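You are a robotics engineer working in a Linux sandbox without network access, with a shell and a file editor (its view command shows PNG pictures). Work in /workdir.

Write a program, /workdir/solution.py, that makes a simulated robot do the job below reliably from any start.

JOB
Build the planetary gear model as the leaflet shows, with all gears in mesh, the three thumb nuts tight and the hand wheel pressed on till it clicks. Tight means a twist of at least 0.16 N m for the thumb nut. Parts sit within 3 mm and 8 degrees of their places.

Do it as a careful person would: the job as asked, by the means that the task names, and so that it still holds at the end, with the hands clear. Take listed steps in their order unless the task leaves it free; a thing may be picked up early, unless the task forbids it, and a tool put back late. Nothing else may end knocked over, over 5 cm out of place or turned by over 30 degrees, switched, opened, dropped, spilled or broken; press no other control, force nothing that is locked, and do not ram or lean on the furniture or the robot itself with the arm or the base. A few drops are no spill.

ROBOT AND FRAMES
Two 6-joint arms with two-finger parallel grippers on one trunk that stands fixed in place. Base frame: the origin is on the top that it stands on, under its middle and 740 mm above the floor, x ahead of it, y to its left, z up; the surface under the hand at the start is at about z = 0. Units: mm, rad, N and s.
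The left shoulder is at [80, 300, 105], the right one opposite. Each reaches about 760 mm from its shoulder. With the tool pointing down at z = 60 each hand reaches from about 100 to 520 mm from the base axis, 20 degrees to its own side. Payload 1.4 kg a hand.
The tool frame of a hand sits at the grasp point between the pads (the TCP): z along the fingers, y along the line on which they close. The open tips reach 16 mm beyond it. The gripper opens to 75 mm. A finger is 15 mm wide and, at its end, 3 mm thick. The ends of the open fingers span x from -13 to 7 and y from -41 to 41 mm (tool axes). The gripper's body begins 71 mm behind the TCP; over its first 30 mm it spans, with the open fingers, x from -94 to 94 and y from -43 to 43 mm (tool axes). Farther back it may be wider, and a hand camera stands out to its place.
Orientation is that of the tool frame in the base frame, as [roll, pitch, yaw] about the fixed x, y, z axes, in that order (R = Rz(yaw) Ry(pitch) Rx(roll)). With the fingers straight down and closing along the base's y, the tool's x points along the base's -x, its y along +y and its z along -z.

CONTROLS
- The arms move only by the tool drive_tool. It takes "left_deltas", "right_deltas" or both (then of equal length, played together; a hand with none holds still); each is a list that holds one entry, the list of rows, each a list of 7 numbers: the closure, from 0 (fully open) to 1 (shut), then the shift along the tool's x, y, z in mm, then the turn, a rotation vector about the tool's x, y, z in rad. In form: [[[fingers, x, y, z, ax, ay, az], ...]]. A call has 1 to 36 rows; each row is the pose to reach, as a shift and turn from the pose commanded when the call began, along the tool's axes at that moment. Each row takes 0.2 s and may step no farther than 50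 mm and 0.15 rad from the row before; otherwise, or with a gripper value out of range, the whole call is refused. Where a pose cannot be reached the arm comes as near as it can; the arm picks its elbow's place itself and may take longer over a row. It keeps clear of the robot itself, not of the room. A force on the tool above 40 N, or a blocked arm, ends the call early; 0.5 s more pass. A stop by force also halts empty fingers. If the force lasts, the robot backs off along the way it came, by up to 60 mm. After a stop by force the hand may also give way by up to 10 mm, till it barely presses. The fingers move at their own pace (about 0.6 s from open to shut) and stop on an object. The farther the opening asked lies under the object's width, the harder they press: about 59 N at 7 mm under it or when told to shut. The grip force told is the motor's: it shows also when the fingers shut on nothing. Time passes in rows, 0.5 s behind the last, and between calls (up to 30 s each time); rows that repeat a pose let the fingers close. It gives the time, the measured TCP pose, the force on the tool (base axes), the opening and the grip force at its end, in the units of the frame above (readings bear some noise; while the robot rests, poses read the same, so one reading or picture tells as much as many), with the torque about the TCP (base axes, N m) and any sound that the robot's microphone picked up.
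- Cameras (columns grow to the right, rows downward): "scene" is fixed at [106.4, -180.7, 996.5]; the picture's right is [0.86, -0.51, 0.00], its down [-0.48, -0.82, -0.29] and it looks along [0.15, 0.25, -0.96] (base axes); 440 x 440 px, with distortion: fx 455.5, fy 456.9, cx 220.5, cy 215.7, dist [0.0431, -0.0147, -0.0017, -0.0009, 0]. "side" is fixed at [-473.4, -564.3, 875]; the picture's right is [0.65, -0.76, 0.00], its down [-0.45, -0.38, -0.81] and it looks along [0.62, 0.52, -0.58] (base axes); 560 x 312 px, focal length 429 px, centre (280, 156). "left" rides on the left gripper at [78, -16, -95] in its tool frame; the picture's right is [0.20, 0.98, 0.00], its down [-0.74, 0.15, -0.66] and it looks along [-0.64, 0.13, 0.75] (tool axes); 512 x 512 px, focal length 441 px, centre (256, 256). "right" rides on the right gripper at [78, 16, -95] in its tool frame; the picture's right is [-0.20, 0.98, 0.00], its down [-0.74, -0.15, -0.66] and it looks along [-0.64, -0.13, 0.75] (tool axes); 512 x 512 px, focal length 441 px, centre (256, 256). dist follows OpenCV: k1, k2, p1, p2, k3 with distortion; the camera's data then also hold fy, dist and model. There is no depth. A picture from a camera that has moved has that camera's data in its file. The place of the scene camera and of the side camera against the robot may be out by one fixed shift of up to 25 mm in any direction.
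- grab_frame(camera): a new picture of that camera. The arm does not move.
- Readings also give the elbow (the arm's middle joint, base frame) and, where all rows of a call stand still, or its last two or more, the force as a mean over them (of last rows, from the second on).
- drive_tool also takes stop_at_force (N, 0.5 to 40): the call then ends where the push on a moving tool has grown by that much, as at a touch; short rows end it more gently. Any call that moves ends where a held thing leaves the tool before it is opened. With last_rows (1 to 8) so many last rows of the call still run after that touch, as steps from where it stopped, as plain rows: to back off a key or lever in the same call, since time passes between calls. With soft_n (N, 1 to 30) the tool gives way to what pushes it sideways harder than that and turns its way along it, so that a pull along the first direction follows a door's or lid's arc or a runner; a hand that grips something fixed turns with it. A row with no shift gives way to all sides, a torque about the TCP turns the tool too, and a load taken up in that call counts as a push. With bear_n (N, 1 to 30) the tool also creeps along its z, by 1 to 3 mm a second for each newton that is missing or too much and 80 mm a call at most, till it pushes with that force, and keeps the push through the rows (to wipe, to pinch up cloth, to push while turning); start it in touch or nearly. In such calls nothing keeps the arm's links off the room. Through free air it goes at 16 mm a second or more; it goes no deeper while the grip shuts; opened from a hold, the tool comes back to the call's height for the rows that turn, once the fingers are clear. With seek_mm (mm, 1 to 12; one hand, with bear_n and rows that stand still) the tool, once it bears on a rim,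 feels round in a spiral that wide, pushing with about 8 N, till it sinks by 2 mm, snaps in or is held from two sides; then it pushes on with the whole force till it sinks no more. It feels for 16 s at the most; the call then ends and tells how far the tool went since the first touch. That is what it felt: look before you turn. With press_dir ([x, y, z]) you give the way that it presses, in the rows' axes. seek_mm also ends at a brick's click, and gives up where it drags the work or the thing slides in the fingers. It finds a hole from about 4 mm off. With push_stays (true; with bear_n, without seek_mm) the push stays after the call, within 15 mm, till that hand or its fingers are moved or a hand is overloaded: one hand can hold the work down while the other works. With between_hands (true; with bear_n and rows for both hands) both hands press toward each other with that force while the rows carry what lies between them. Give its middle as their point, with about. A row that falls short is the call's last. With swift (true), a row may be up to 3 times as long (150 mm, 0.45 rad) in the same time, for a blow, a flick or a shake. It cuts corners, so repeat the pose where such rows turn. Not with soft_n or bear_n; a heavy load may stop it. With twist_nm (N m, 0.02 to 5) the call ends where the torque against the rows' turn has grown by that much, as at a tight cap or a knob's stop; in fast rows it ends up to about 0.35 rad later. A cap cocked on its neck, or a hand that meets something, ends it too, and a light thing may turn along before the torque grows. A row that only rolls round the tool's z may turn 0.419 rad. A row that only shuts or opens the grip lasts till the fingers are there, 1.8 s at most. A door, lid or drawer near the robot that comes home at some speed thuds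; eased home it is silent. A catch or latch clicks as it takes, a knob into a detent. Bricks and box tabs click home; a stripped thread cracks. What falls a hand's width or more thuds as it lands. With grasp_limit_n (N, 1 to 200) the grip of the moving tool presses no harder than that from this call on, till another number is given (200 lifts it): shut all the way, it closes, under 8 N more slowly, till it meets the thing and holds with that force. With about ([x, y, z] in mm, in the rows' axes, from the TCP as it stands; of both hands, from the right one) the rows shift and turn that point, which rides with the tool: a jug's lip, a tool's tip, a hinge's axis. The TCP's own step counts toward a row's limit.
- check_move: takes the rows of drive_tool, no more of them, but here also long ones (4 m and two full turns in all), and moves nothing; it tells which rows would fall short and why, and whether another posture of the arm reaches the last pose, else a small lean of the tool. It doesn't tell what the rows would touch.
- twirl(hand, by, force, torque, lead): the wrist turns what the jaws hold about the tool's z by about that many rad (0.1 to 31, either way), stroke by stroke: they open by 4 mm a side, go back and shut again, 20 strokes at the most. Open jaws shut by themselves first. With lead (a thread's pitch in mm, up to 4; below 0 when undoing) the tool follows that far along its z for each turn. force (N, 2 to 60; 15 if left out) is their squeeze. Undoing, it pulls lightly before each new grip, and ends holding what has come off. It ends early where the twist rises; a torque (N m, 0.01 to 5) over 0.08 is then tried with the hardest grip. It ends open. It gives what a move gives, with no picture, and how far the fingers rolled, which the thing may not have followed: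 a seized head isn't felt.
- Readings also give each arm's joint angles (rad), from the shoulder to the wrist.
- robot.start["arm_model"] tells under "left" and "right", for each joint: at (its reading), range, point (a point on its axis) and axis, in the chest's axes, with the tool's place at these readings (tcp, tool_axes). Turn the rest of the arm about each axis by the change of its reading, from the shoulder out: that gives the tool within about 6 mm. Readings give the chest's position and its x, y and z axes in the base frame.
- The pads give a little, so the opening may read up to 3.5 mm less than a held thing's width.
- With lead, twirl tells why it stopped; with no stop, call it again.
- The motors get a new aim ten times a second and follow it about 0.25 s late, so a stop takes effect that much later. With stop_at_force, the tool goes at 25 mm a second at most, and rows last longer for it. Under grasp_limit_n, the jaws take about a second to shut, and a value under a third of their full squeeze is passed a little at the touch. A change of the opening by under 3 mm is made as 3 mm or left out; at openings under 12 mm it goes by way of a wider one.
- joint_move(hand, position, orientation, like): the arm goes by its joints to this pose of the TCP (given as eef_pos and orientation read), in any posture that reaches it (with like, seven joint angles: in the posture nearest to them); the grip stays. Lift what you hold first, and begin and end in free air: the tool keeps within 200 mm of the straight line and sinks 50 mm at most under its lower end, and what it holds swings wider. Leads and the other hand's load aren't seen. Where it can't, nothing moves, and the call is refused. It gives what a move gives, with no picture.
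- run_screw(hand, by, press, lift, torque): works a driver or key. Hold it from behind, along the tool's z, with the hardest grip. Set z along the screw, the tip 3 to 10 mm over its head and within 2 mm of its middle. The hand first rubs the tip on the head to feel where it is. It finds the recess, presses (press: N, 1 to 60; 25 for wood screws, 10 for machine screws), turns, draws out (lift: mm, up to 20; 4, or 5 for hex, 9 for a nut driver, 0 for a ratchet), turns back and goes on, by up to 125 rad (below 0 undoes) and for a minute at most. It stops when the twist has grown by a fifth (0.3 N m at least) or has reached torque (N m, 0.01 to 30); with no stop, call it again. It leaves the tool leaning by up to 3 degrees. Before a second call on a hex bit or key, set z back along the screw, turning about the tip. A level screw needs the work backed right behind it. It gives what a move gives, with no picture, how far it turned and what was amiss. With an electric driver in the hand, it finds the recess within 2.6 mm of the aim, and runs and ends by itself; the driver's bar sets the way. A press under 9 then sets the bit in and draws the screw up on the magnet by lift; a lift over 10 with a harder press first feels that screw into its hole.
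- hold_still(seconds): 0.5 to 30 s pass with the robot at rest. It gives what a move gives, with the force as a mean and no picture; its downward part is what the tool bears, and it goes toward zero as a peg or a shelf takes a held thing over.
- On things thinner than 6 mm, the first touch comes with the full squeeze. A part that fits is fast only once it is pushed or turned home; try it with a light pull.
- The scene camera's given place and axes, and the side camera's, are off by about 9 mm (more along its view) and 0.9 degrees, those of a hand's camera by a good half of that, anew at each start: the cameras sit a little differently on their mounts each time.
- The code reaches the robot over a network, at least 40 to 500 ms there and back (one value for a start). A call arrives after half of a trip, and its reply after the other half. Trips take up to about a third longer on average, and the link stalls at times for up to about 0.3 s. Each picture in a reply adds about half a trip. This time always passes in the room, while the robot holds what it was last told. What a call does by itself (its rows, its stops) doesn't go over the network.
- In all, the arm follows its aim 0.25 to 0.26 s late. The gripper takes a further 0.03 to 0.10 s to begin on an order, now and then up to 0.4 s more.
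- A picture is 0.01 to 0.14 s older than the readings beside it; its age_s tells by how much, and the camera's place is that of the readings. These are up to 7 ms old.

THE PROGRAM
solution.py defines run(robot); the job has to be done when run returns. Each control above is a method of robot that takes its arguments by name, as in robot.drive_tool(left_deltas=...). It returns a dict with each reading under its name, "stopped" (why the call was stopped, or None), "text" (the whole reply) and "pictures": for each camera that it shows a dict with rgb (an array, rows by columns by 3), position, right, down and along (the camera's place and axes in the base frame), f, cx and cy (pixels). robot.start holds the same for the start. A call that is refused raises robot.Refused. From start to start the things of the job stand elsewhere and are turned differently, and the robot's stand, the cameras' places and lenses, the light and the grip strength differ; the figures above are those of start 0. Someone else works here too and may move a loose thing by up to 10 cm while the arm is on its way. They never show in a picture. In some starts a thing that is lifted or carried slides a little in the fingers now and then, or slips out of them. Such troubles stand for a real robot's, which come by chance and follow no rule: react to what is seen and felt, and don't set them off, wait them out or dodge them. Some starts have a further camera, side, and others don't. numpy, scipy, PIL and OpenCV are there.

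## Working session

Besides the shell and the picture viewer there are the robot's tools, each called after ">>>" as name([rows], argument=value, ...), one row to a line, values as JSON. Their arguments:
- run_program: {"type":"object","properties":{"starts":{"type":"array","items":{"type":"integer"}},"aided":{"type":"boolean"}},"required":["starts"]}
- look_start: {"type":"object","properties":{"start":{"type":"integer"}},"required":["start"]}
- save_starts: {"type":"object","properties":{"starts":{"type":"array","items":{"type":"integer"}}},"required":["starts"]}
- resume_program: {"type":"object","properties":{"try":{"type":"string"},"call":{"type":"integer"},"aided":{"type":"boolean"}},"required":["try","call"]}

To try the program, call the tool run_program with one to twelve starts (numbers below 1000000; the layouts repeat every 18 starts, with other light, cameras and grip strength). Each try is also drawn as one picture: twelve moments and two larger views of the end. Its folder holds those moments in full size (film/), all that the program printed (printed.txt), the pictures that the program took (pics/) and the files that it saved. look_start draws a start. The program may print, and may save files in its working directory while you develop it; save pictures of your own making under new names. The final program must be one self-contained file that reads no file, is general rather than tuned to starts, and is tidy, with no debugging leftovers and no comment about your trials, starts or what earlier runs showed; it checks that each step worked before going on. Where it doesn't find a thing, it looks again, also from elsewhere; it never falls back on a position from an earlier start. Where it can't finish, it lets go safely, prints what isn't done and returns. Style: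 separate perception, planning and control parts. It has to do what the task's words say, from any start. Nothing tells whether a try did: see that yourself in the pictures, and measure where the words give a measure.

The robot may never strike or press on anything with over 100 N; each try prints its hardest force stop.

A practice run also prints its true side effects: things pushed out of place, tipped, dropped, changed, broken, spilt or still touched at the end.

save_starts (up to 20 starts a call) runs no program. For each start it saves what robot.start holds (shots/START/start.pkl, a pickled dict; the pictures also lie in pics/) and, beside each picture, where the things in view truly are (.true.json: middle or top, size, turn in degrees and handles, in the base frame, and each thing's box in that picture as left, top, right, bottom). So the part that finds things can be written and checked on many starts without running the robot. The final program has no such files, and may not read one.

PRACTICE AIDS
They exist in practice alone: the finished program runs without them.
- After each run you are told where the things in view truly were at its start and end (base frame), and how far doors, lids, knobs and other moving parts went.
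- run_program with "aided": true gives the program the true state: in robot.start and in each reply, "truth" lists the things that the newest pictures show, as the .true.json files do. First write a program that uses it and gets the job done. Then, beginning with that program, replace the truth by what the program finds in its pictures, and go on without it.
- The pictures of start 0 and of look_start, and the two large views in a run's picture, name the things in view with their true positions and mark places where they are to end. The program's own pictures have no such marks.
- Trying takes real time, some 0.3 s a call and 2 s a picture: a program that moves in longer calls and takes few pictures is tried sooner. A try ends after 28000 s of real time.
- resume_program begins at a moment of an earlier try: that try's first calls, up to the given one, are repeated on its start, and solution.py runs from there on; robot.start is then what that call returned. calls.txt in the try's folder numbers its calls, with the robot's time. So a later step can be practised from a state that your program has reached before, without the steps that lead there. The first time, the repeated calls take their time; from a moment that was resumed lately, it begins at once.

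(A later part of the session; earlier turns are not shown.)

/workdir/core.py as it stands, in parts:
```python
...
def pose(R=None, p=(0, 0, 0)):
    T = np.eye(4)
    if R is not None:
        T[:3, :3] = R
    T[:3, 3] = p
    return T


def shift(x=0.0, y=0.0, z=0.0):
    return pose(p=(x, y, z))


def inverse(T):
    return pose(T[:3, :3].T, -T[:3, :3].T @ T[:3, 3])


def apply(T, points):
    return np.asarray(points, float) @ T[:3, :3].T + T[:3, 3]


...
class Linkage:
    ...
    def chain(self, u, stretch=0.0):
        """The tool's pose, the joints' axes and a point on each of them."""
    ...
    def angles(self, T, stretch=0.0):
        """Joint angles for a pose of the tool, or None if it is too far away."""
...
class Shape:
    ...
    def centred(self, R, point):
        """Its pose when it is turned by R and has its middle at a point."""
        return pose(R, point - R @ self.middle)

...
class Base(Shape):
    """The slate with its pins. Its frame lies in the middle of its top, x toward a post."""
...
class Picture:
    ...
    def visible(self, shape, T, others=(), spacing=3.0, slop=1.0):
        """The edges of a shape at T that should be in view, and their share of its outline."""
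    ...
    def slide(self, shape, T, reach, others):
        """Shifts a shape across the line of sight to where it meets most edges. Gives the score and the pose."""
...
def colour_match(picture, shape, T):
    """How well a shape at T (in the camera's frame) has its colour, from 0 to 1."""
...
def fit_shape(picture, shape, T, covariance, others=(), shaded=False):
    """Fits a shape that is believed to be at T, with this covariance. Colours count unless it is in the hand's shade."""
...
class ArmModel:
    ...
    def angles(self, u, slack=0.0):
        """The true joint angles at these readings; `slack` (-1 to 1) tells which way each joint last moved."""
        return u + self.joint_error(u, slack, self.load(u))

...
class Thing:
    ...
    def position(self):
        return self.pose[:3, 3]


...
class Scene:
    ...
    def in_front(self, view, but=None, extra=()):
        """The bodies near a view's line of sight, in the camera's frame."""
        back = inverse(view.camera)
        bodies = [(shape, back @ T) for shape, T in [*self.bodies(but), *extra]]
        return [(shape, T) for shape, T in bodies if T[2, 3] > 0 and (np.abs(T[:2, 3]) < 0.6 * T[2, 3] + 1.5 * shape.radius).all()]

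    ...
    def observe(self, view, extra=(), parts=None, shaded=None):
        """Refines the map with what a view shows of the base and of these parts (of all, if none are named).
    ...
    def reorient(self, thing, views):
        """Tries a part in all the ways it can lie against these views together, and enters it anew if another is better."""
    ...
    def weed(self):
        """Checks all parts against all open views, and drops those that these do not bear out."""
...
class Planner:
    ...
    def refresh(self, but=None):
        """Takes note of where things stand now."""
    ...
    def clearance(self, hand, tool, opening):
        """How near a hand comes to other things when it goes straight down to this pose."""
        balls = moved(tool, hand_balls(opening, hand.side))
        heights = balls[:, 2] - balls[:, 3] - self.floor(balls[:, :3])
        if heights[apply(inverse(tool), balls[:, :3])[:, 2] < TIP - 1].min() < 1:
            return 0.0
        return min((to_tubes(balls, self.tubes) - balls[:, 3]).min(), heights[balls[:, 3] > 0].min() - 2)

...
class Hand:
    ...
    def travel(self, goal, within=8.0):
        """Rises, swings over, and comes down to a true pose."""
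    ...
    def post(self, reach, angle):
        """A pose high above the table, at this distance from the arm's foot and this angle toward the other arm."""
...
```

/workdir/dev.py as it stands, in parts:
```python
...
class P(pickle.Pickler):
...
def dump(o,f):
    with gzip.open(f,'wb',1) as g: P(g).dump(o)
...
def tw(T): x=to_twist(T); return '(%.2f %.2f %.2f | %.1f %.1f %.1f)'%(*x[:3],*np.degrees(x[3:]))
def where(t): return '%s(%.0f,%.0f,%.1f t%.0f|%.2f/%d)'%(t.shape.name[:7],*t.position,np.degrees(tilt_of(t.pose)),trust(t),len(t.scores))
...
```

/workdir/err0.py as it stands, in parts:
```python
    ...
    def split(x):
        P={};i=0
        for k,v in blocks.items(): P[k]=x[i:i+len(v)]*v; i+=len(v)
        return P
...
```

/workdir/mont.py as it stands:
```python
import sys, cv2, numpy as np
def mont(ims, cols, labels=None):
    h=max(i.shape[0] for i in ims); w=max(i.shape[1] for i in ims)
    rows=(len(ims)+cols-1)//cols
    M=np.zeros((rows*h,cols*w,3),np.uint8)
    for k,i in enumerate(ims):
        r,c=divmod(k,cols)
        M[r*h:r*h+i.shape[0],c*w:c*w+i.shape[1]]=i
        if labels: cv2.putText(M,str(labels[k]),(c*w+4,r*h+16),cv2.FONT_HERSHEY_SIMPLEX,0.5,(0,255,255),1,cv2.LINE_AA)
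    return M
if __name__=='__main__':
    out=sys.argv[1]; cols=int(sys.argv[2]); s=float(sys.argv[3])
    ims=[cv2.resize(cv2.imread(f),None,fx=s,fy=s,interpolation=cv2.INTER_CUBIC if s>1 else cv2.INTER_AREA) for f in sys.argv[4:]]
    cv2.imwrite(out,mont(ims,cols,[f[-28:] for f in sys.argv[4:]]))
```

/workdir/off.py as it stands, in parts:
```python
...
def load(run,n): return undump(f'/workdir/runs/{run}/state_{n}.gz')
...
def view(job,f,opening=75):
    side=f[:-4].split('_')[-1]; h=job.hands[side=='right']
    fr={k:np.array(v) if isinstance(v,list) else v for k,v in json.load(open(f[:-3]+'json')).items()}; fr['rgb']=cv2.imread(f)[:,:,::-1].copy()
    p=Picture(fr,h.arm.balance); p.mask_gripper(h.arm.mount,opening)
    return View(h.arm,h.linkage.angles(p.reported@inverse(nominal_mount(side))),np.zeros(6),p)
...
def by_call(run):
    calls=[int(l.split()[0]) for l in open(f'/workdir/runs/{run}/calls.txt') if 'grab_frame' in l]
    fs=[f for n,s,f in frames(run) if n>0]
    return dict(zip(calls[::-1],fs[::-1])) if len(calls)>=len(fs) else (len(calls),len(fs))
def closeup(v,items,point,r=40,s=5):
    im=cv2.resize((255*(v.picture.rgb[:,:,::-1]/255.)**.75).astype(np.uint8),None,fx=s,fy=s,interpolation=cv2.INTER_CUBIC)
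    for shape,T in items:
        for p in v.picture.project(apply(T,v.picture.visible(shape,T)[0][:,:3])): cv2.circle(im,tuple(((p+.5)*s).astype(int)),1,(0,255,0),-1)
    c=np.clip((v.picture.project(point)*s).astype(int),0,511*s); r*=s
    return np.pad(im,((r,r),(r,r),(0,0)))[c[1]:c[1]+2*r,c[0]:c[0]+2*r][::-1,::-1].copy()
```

View /workdir/view/a.png

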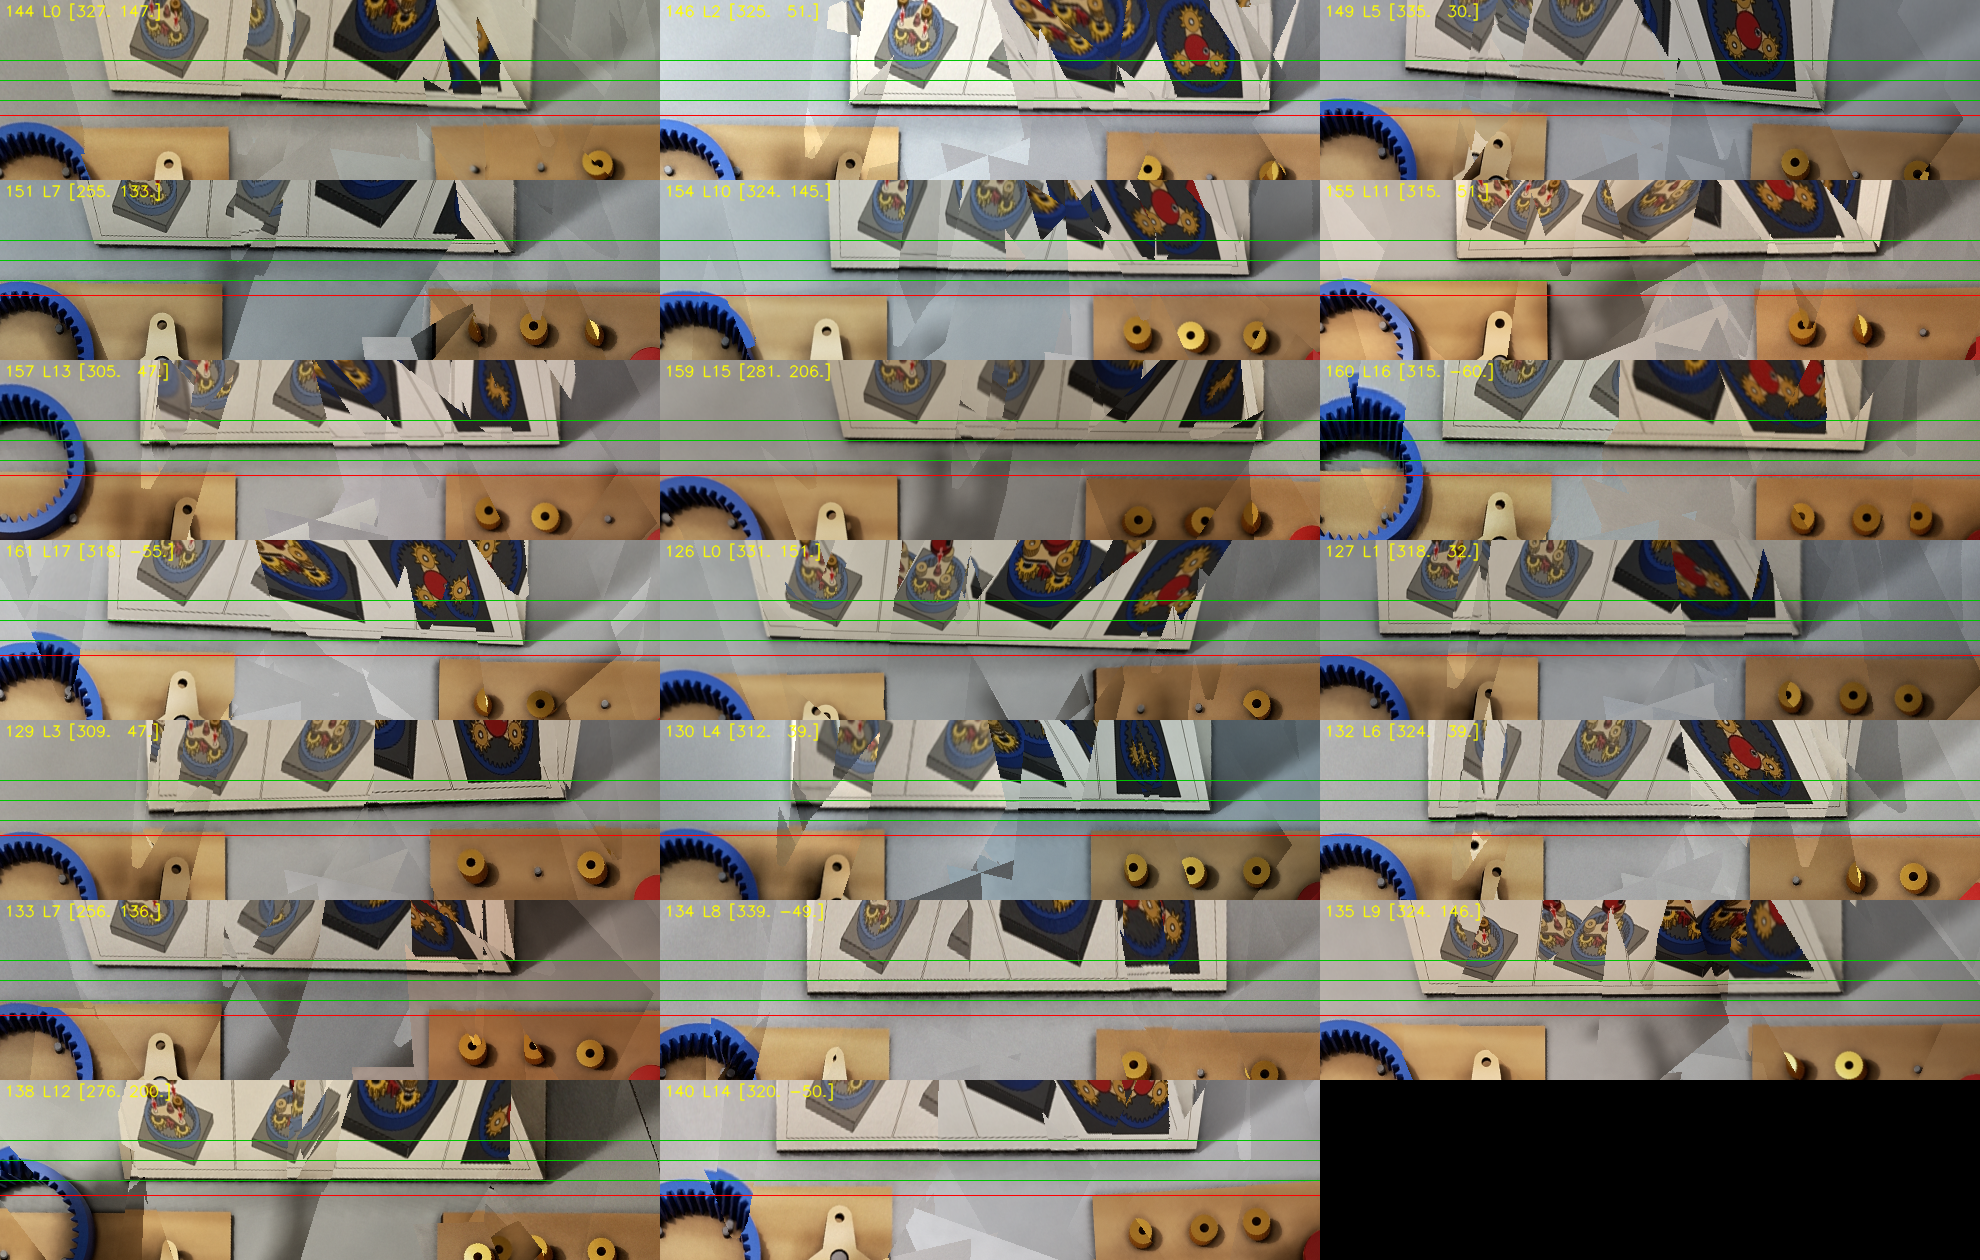

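```bash
cd /workdir && cat > o34.py <<'E'
from off import *
run='050_start160'; P=by_call(run); job=load(run,175); pl=job.planner; sc=job.scene; h=job.hands[1]
pl.refresh()
for c,z in ((171,-30.3),(177,-15)):
    v=view(job,P[c]); T=shift(z=z)@v.tool
    print(c,tw(inverse(sc.base.pose)@T@pose(POINTING_DOWN)),'post tops in tool',apply(inverse(T)@sc.base.pose,np.array(Base.posts)+51*UP).round(1).tolist())
    print('  clearance',[(o,round(pl.clearance(h,T,o),1)) for o in (17,21,25,28)])
run='050_start159'; P=by_call(run); job=load(run,min(int(f.split('_')[-1][:-3]) for f in glob.glob(f'runs/{run}/state_*.gz'))); h=job.hands[1]
for c in (70,72,74,76,78,81,83,85,87):
    if c in P:
        v=view(job,P[c]); L=h.linkage; T,ax,pts=L.chain(h.arm.angles(v.u))
        print(c,P[c][-9:],v.u.round(2),'tool',T[:3,3].round(),'elbow',pts[2].round(),'knuckle',pts[3].round(),'gap %.1f'%h.gap(v.u,75))
print(h.arm.offset, h.linkage.foot, h.linkage.low,h.linkage.high)
E
python3 o34.py
cat > o32.py <<'E'
from off import *
from mont import mont
run='050_start161'; P=by_call(run)
job=load(run,516); sc=job.scene
vs=[view(job,P[c]) for c in (3133,3135,3137)]
for v in vs: sc.observe(v,parts=[])
t=sc.map.add(SLEEVE,SLEEVE.centred(np.eye(3),np.array([353.5,-146,6.5])),(3,3,3,.2,.2,.2)); sc.reorient(t,vs); sc.weed()
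t=[t for t in sc.parts if t.shape is SLEEVE and t.position[1]>-200][0]; true=t.pose; print(where(t),t.scores.values())
print(tw(true),apply(true,SLEEVE.middle)); dump(job,'/workdir/old/s161.gz')
job=load(run,516); sc=job.scene
print('base',tw(sc.base.pose),'local',apply(inverse(sc.base.pose),apply(true,[0*UP,SLEEVE.middle,18*UP])))
ims=[];labs=[]
for c in (522,524,526,528,530,532,534,538,540,542,544,546,548,550,552,554,572,574,576):
    v=view(job,P[c]); sc.observe(v,parts=[])
    T=inverse(v.camera)@true; oth=sc.in_front(v)
    seen=v.picture.visible(SLEEVE,T,oth)[1]
    if seen<0.1: continue
    f=fit_shape(v.picture,SLEEVE,T,np.diag([1.5,1.5,1.5,.05,.05,.05])**2,oth,shaded=True)
    print(c,'seen %.2f score %.2f colour %.2f'%(seen,f.score,colour_match(v.picture,SLEEVE,f.pose)),tw(inverse(T)@f.pose))
    ims.append(closeup(v,[(SLEEVE,f.pose)],T[:3,3],40,4)); labs.append(c)
cv2.imwrite('view/a.png',mont(ims,5,labs))
E
python3 o32.py
```

```text
171 (0.02 0.80 16.38 | -0.0 -0.9 -0.1) post tops in tool [[-36.5, -0.7, -34.1], [17.5, 30.3, -34.9], [17.4, -32.0, -34.9]]
  clearance [(17, np.float64(3.9)), (21, np.float64(5.9)), (25, np.float64(7.5)), (28, np.float64(7.4))]
177 (0.53 0.21 67.30 | 0.0 0.2 104.5) post tops in tool [[9.1, -34.3, 16.2], [-34.6, 10.1, 16.3], [25.7, 25.8, 16.4]]
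  clearance [(17, np.float64(19.2)), (21, np.float64(17.2)), (25, np.float64(15.2)), (28, np.float64(13.7))]
70 right.png [ 0.86 -1.1   1.08  0.11  0.    0.03] tool [282. -32. 107.] elbow [ 150. -192.  340.] knuckle [312.   1. 347.] gap 102.0
72 right.png [ 0.43 -1.08  1.03  0.13  0.    0.03] tool [ 376. -145.  111.] elbow [ 190. -237.  338.] knuckle [ 417. -127.  351.] gap 100.1
74 right.png [-0.01 -1.11  1.05  0.13  0.    0.03] tool [ 408. -294.  113.] elbow [ 200. -298.  340.] knuckle [ 452. -295.  354.] gap 54.2
76 right.png [-0.01 -1.58  1.54  0.13  0.    0.04] tool [ 286. -296.  140.] elbow [  79. -300.  369.] knuckle [ 331. -297.  380.] gap 52.2
78 right.png [ 1.24 -1.55  1.53  0.12  0.01  0.05] tool [130. -82. 136.] elbow [  68. -275.  369.] knuckle [147. -36. 375.] gap 61.0
81 right.png [ 1.15 -0.91  0.73  0.16  0.01  0.04] tool [222.  79. 115.] elbow [ 133. -131.  312.] knuckle [231.  96. 359.] gap 101.4
83 right.png [ 1.09 -0.79  0.54  0.13  0.    1.1 ] tool [305. 111. 114.] elbow [ 152. -115.  291.] knuckle [260. 105. 354.] gap 160.9
85 right.png [ 1.28 -0.94  0.8   0.12 -0.   -1.08] tool [139. 126. 113.] elbow [ 108. -130.  318.] knuckle [176. 110. 354.] gap 104.6
87 right.png [ 1.06 -0.98  0.82 -0.15  0.16 -0.36] tool [244. 134. 128.] elbow [ 140. -150.  323.] knuckle [258.  69. 361.] gap 160.6
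[ 0.02  0.01 -0.01 -0.07  0.   -0.05] [  60.  -300.   105.1] [-2.58 -3.11 -0.21 -2.87 -1.54 -2.06] [3.02 0.49 2.81 0.21 1.54 2.06]Traceback (most recent call last):
  File "/workdir/o32.py", line 8, in <module>
    t=[t for t in sc.parts if t.shape is SLEEVE and t.position[1]>-200][0]; true=t.pose; print(where(t),t.scores.values())
      ~~~~~~~~~~~~~~~~~~~~~~~~~~~~~~~~~~~~~~~~~~~~~~~~~~~~~~~~~~~~~~~~~^^^
IndexError: list index out of range
```

View /workdir/view/a.png

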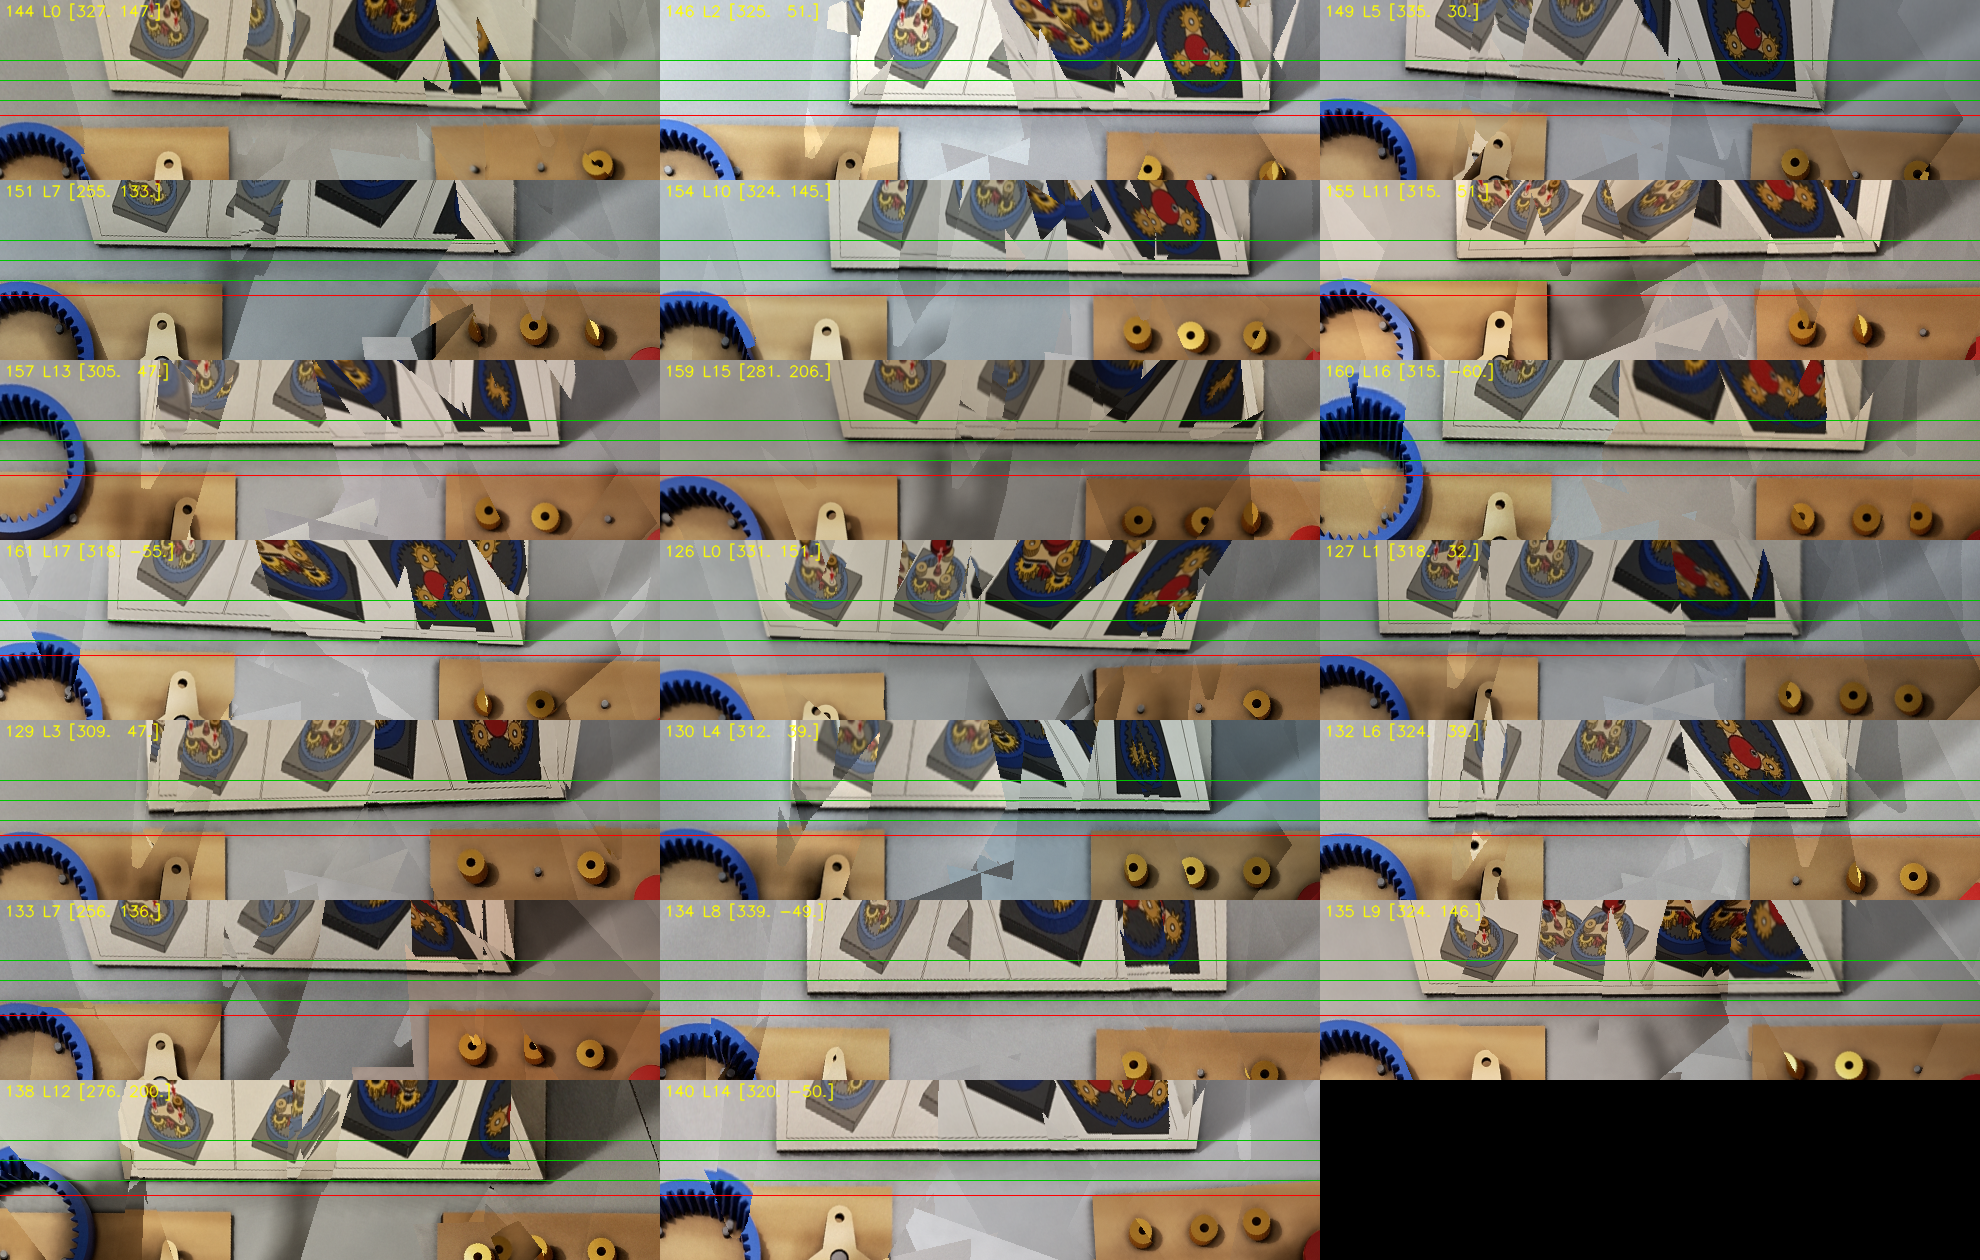

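```bash
cd /workdir && cat > o34.py <<'E'
from off import *
run='050_start159'; P=by_call(run); job=load(run,min(int(f.split('_')[-1][:-3]) for f in glob.glob(f'runs/{run}/state_*.gz'))); h=job.hands[1]
L=h.linkage
for c in sorted(P):
    if 84<c<125 and 'right' in P[c]: print(c,view(job,P[c]).u.round(2))
v=view(job,P[78]); h.u=v.u; h.reading=L.chain(v.u)[0]; h.opening=75; h.load=None
T=next(filter(h.can_go,(h.post(120+m,105) for m in (0,20,40,60)))); print(tw(T))
def follow(path,**o):
    for p in path:
        u=L.angles(p); T,ax,pts=L.chain(h.arm.angles(u)); print(u.round(2),'tool',T[:3,3].round(),'elbow',pts[2].round(),'knuckle',pts[3].round(),'gap %.1f'%h.gap(u))
    return True
h.follow=follow; h.travel(T)
E
python3 o34.py; grep -rh "leant" runs/04[3-9]*/log.txt runs/05*/log.txt | cut -c1-200; cat runs/050_start159/printed.txt | head; ls runs/050_start159/film | head -20
cat > o32.py <<'E'
from off import *
from mont import mont
run='050_start161'; P=by_call(run)
job=load(run,3119); sc=job.scene
vs=[view(job,P[c]) for c in (3133,3135,3137)]
for v in vs: sc.observe(v,parts=[])
best=[]
for x in (-6,0,6):
  for y in (-6,0,6):
    mid=np.array([353.5+x,-146+y,6.5])
    for a in np.arange(0,PI,PI/8):
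        T=SLEEVE.centred(rz(a)@ry(PI/2),mid)
        best.append((sum(v.picture.slide(SLEEVE,inverse(v.camera)@T,3,sc.in_front(v))[0] for v in vs),x,y,a,T))
best.sort(key=lambda b:-b[0]); print([np.round(b[:4],2) for b in best[:5]])
t=sc.map.add(SLEEVE,best[0][4],(2,2,2,.1,.1,.1))
for v in vs: sc.observe(v)
true=t.pose; print(where(t),t.scores.values())
print(tw(true),apply(true,SLEEVE.middle)); dump(job,'/workdir/old/s161.gz')
job=load(run,516); sc=job.scene
print('base',tw(sc.base.pose),'local',apply(inverse(sc.base.pose),apply(true,[0*UP,SLEEVE.middle,18*UP])))
ims=[];labs=[]
for c in (522,524,526,528,530,532,534,538,540,542,544,546,548,550,552,554,572,574,576):
    v=view(job,P[c]); sc.observe(v,parts=[])
    T=inverse(v.camera)@true; oth=sc.in_front(v)
    seen=v.picture.visible(SLEEVE,T,oth)[1]
    if seen<0.1: continue
    f=fit_shape(v.picture,SLEEVE,T,np.diag([1.5,1.5,1.5,.05,.05,.05])**2,oth,shaded=True)
    print(c,'seen %.2f score %.2f colour %.2f'%(seen,f.score,colour_match(v.picture,SLEEVE,f.pose)),tw(inverse(T)@f.pose))
    ims.append(closeup(v,[(SLEEVE,f.pose)],T[:3,3],40,4)); labs.append(c)
cv2.imwrite('view/a.png',mont(ims,5,labs))
E
python3 o32.py
```

```text
85 [ 1.28 -0.94  0.8   0.12 -0.   -1.08]
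87 [ 1.06 -0.98  0.82 -0.15  0.16 -0.36]
89 [ 1.23 -0.97  0.79 -0.14 -0.15  0.44]
91 [ 1.14 -0.88  0.47  0.13  0.    0.06]
93 [ 0.85 -1.11  1.07  0.13 -0.    0.04]
95 [ 0.43 -1.11  1.07  0.12  0.    0.03]
97 [-0.01 -1.09  1.04  0.12  0.01  0.03]
99 [-0.01 -1.56  1.53  0.11  0.01  0.03]
101 [ 1.25 -1.56  1.51  0.14  0.01  0.04]
103 [ 1.79 -1.78  1.76  0.12  0.01  0.08]
105 [ 0.93 -1.85  1.83  0.11  0.01  0.05]
107 [ 0.08 -1.95  1.94  0.1   0.    0.03]
113 [ 0.56 -1.12  1.05  0.13 -0.01  0.78]
115 [ 0.65 -1.11  1.06  0.14  0.   -0.71]
117 [ 0.61 -1.02  0.92  0.13  0.    0.02]
(18.59 -145.45 125.00 | 142.8 -109.6 0.0)
[ 1.35 -1.6   1.59  0.11  0.01  0.06] tool [103. -88. 134.] elbow [  63. -288.  369.] knuckle [114. -41. 373.] gap 55.5
[ 1.46 -1.66  1.65  0.1   0.01  0.06] tool [ 79. -97. 132.] elbow [  60. -301.  368.] knuckle [ 84. -50. 371.] gap 43.7
[ 1.57 -1.71  1.7   0.1   0.01  0.07] tool [  56. -108.  130.] elbow [  60. -315.  367.] knuckle [ 56. -62. 370.] gap 20.4
[ 1.68 -1.76  1.75  0.09  0.    0.07] tool [  37. -122.  127.] elbow [  64. -328.  365.] knuckle [ 31. -77. 368.] gap 12.5
[ 1.79 -1.81  1.8   0.09  0.    0.07] tool [  21. -137.  125.] elbow [  70. -340.  362.] knuckle [ 10. -95. 366.] gap 19.1
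[79] TEXT drive_tool ['the right forearm leant on something, up to 38 N', 'hardest press of base, trunk or arm so far: 36 N', 'stops so far: 1', "stopped in row 5 (right hand): the arm was blocked (fo
left: 0 [] troubles 1 t=1603 cpu=135 real=4399 mem=324
00_0s.png
01_47s.png
02_86s.png
03_174s.png
04_250s.png
05_393s.png
06_544s.png
07_791s.png
08_929s.png
09_1149s.png
10_1346s.png
11_1603s.png
[array([1.74, 0.  , 0.  , 0.79]), array([1.37, 0.  , 0.  , 0.39]), array([1.36, 6.  , 0.  , 0.79]), array([ 1.34,  0.  , -6.  ,  0.39]), array([1.33, 0.  , 6.  , 0.79])]
sleeve(347,-152,6.6 t89|0.40/3) dict_values([np.float64(0.6414434143192922), np.float64(0.6736788797994512), np.float64(0.5875058140930712)])
(347.13 -151.87 6.57 | -33.2 83.9 34.1) [ 353.69 -145.7     6.81]
base (317.96 -54.82 24.75 | -0.0 0.1 -6.9) local [[ 40.64 -92.84 -18.15]
 [ 46.41 -85.94 -17.9 ]
 [ 52.18 -79.03 -17.66]]
522 seen 0.96 score 0.48 colour 0.77 (-0.18 0.30 -0.25 | 0.4 1.0 0.0)
528 seen 1.00 score 0.45 colour 0.71 (-0.23 0.21 -0.15 | 0.4 0.6 0.0)
530 seen 1.00 score 0.47 colour 0.55 (0.12 0.06 0.26 | 0.3 -0.1 0.0)
532 seen 1.00 score 0.48 colour 0.69 (-0.19 0.85 -0.15 | 0.2 1.0 0.0)
534 seen 0.87 score 0.49 colour 0.70 (0.72 0.02 -0.88 | 0.1 0.3 -0.0)
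538 seen 1.00 score 0.46 colour 0.65 (-0.02 0.06 0.26 | 1.1 0.4 0.0)
540 seen 0.90 score 0.49 colour 0.78 (-0.09 0.26 0.39 | -0.1 0.1 0.0)
542 seen 1.00 score 0.47 colour 0.72 (0.62 0.02 -0.93 | 0.8 1.0 0.0)
544 seen 0.91 score 0.51 colour 1.00 (0.57 0.19 0.33 | 0.6 -0.3 0.0)
546 seen 1.00 score 0.46 colour 0.68 (-0.06 0.03 -0.03 | -0.3 1.2 -0.0)
548 seen 1.00 score 0.47 colour 0.70 (0.32 0.64 -0.26 | -0.1 0.9 0.0)
550 seen 1.00 score 0.51 colour 0.63 (-0.10 -0.00 0.19 | 0.5 -0.0 0.0)
552 seen 0.96 score 0.46 colour 0.75 (0.02 0.53 0.82 | -0.5 0.2 -0.0)
554 seen 1.00 score 0.49 colour 0.70 (0.03 0.05 -0.90 | 0.2 0.9 0.0)
572 seen 1.00 score 0.47 colour 0.66 (0.27 0.16 0.27 | 1.1 -0.1 -0.0)
574 seen 0.96 score 0.45 colour 0.78 (0.05 0.42 0.76 | -0.0 1.0 0.0)
576 seen 1.00 score 0.45 colour 0.68 (0.74 0.04 -0.91 | -0.1 0.4 0.0)
```

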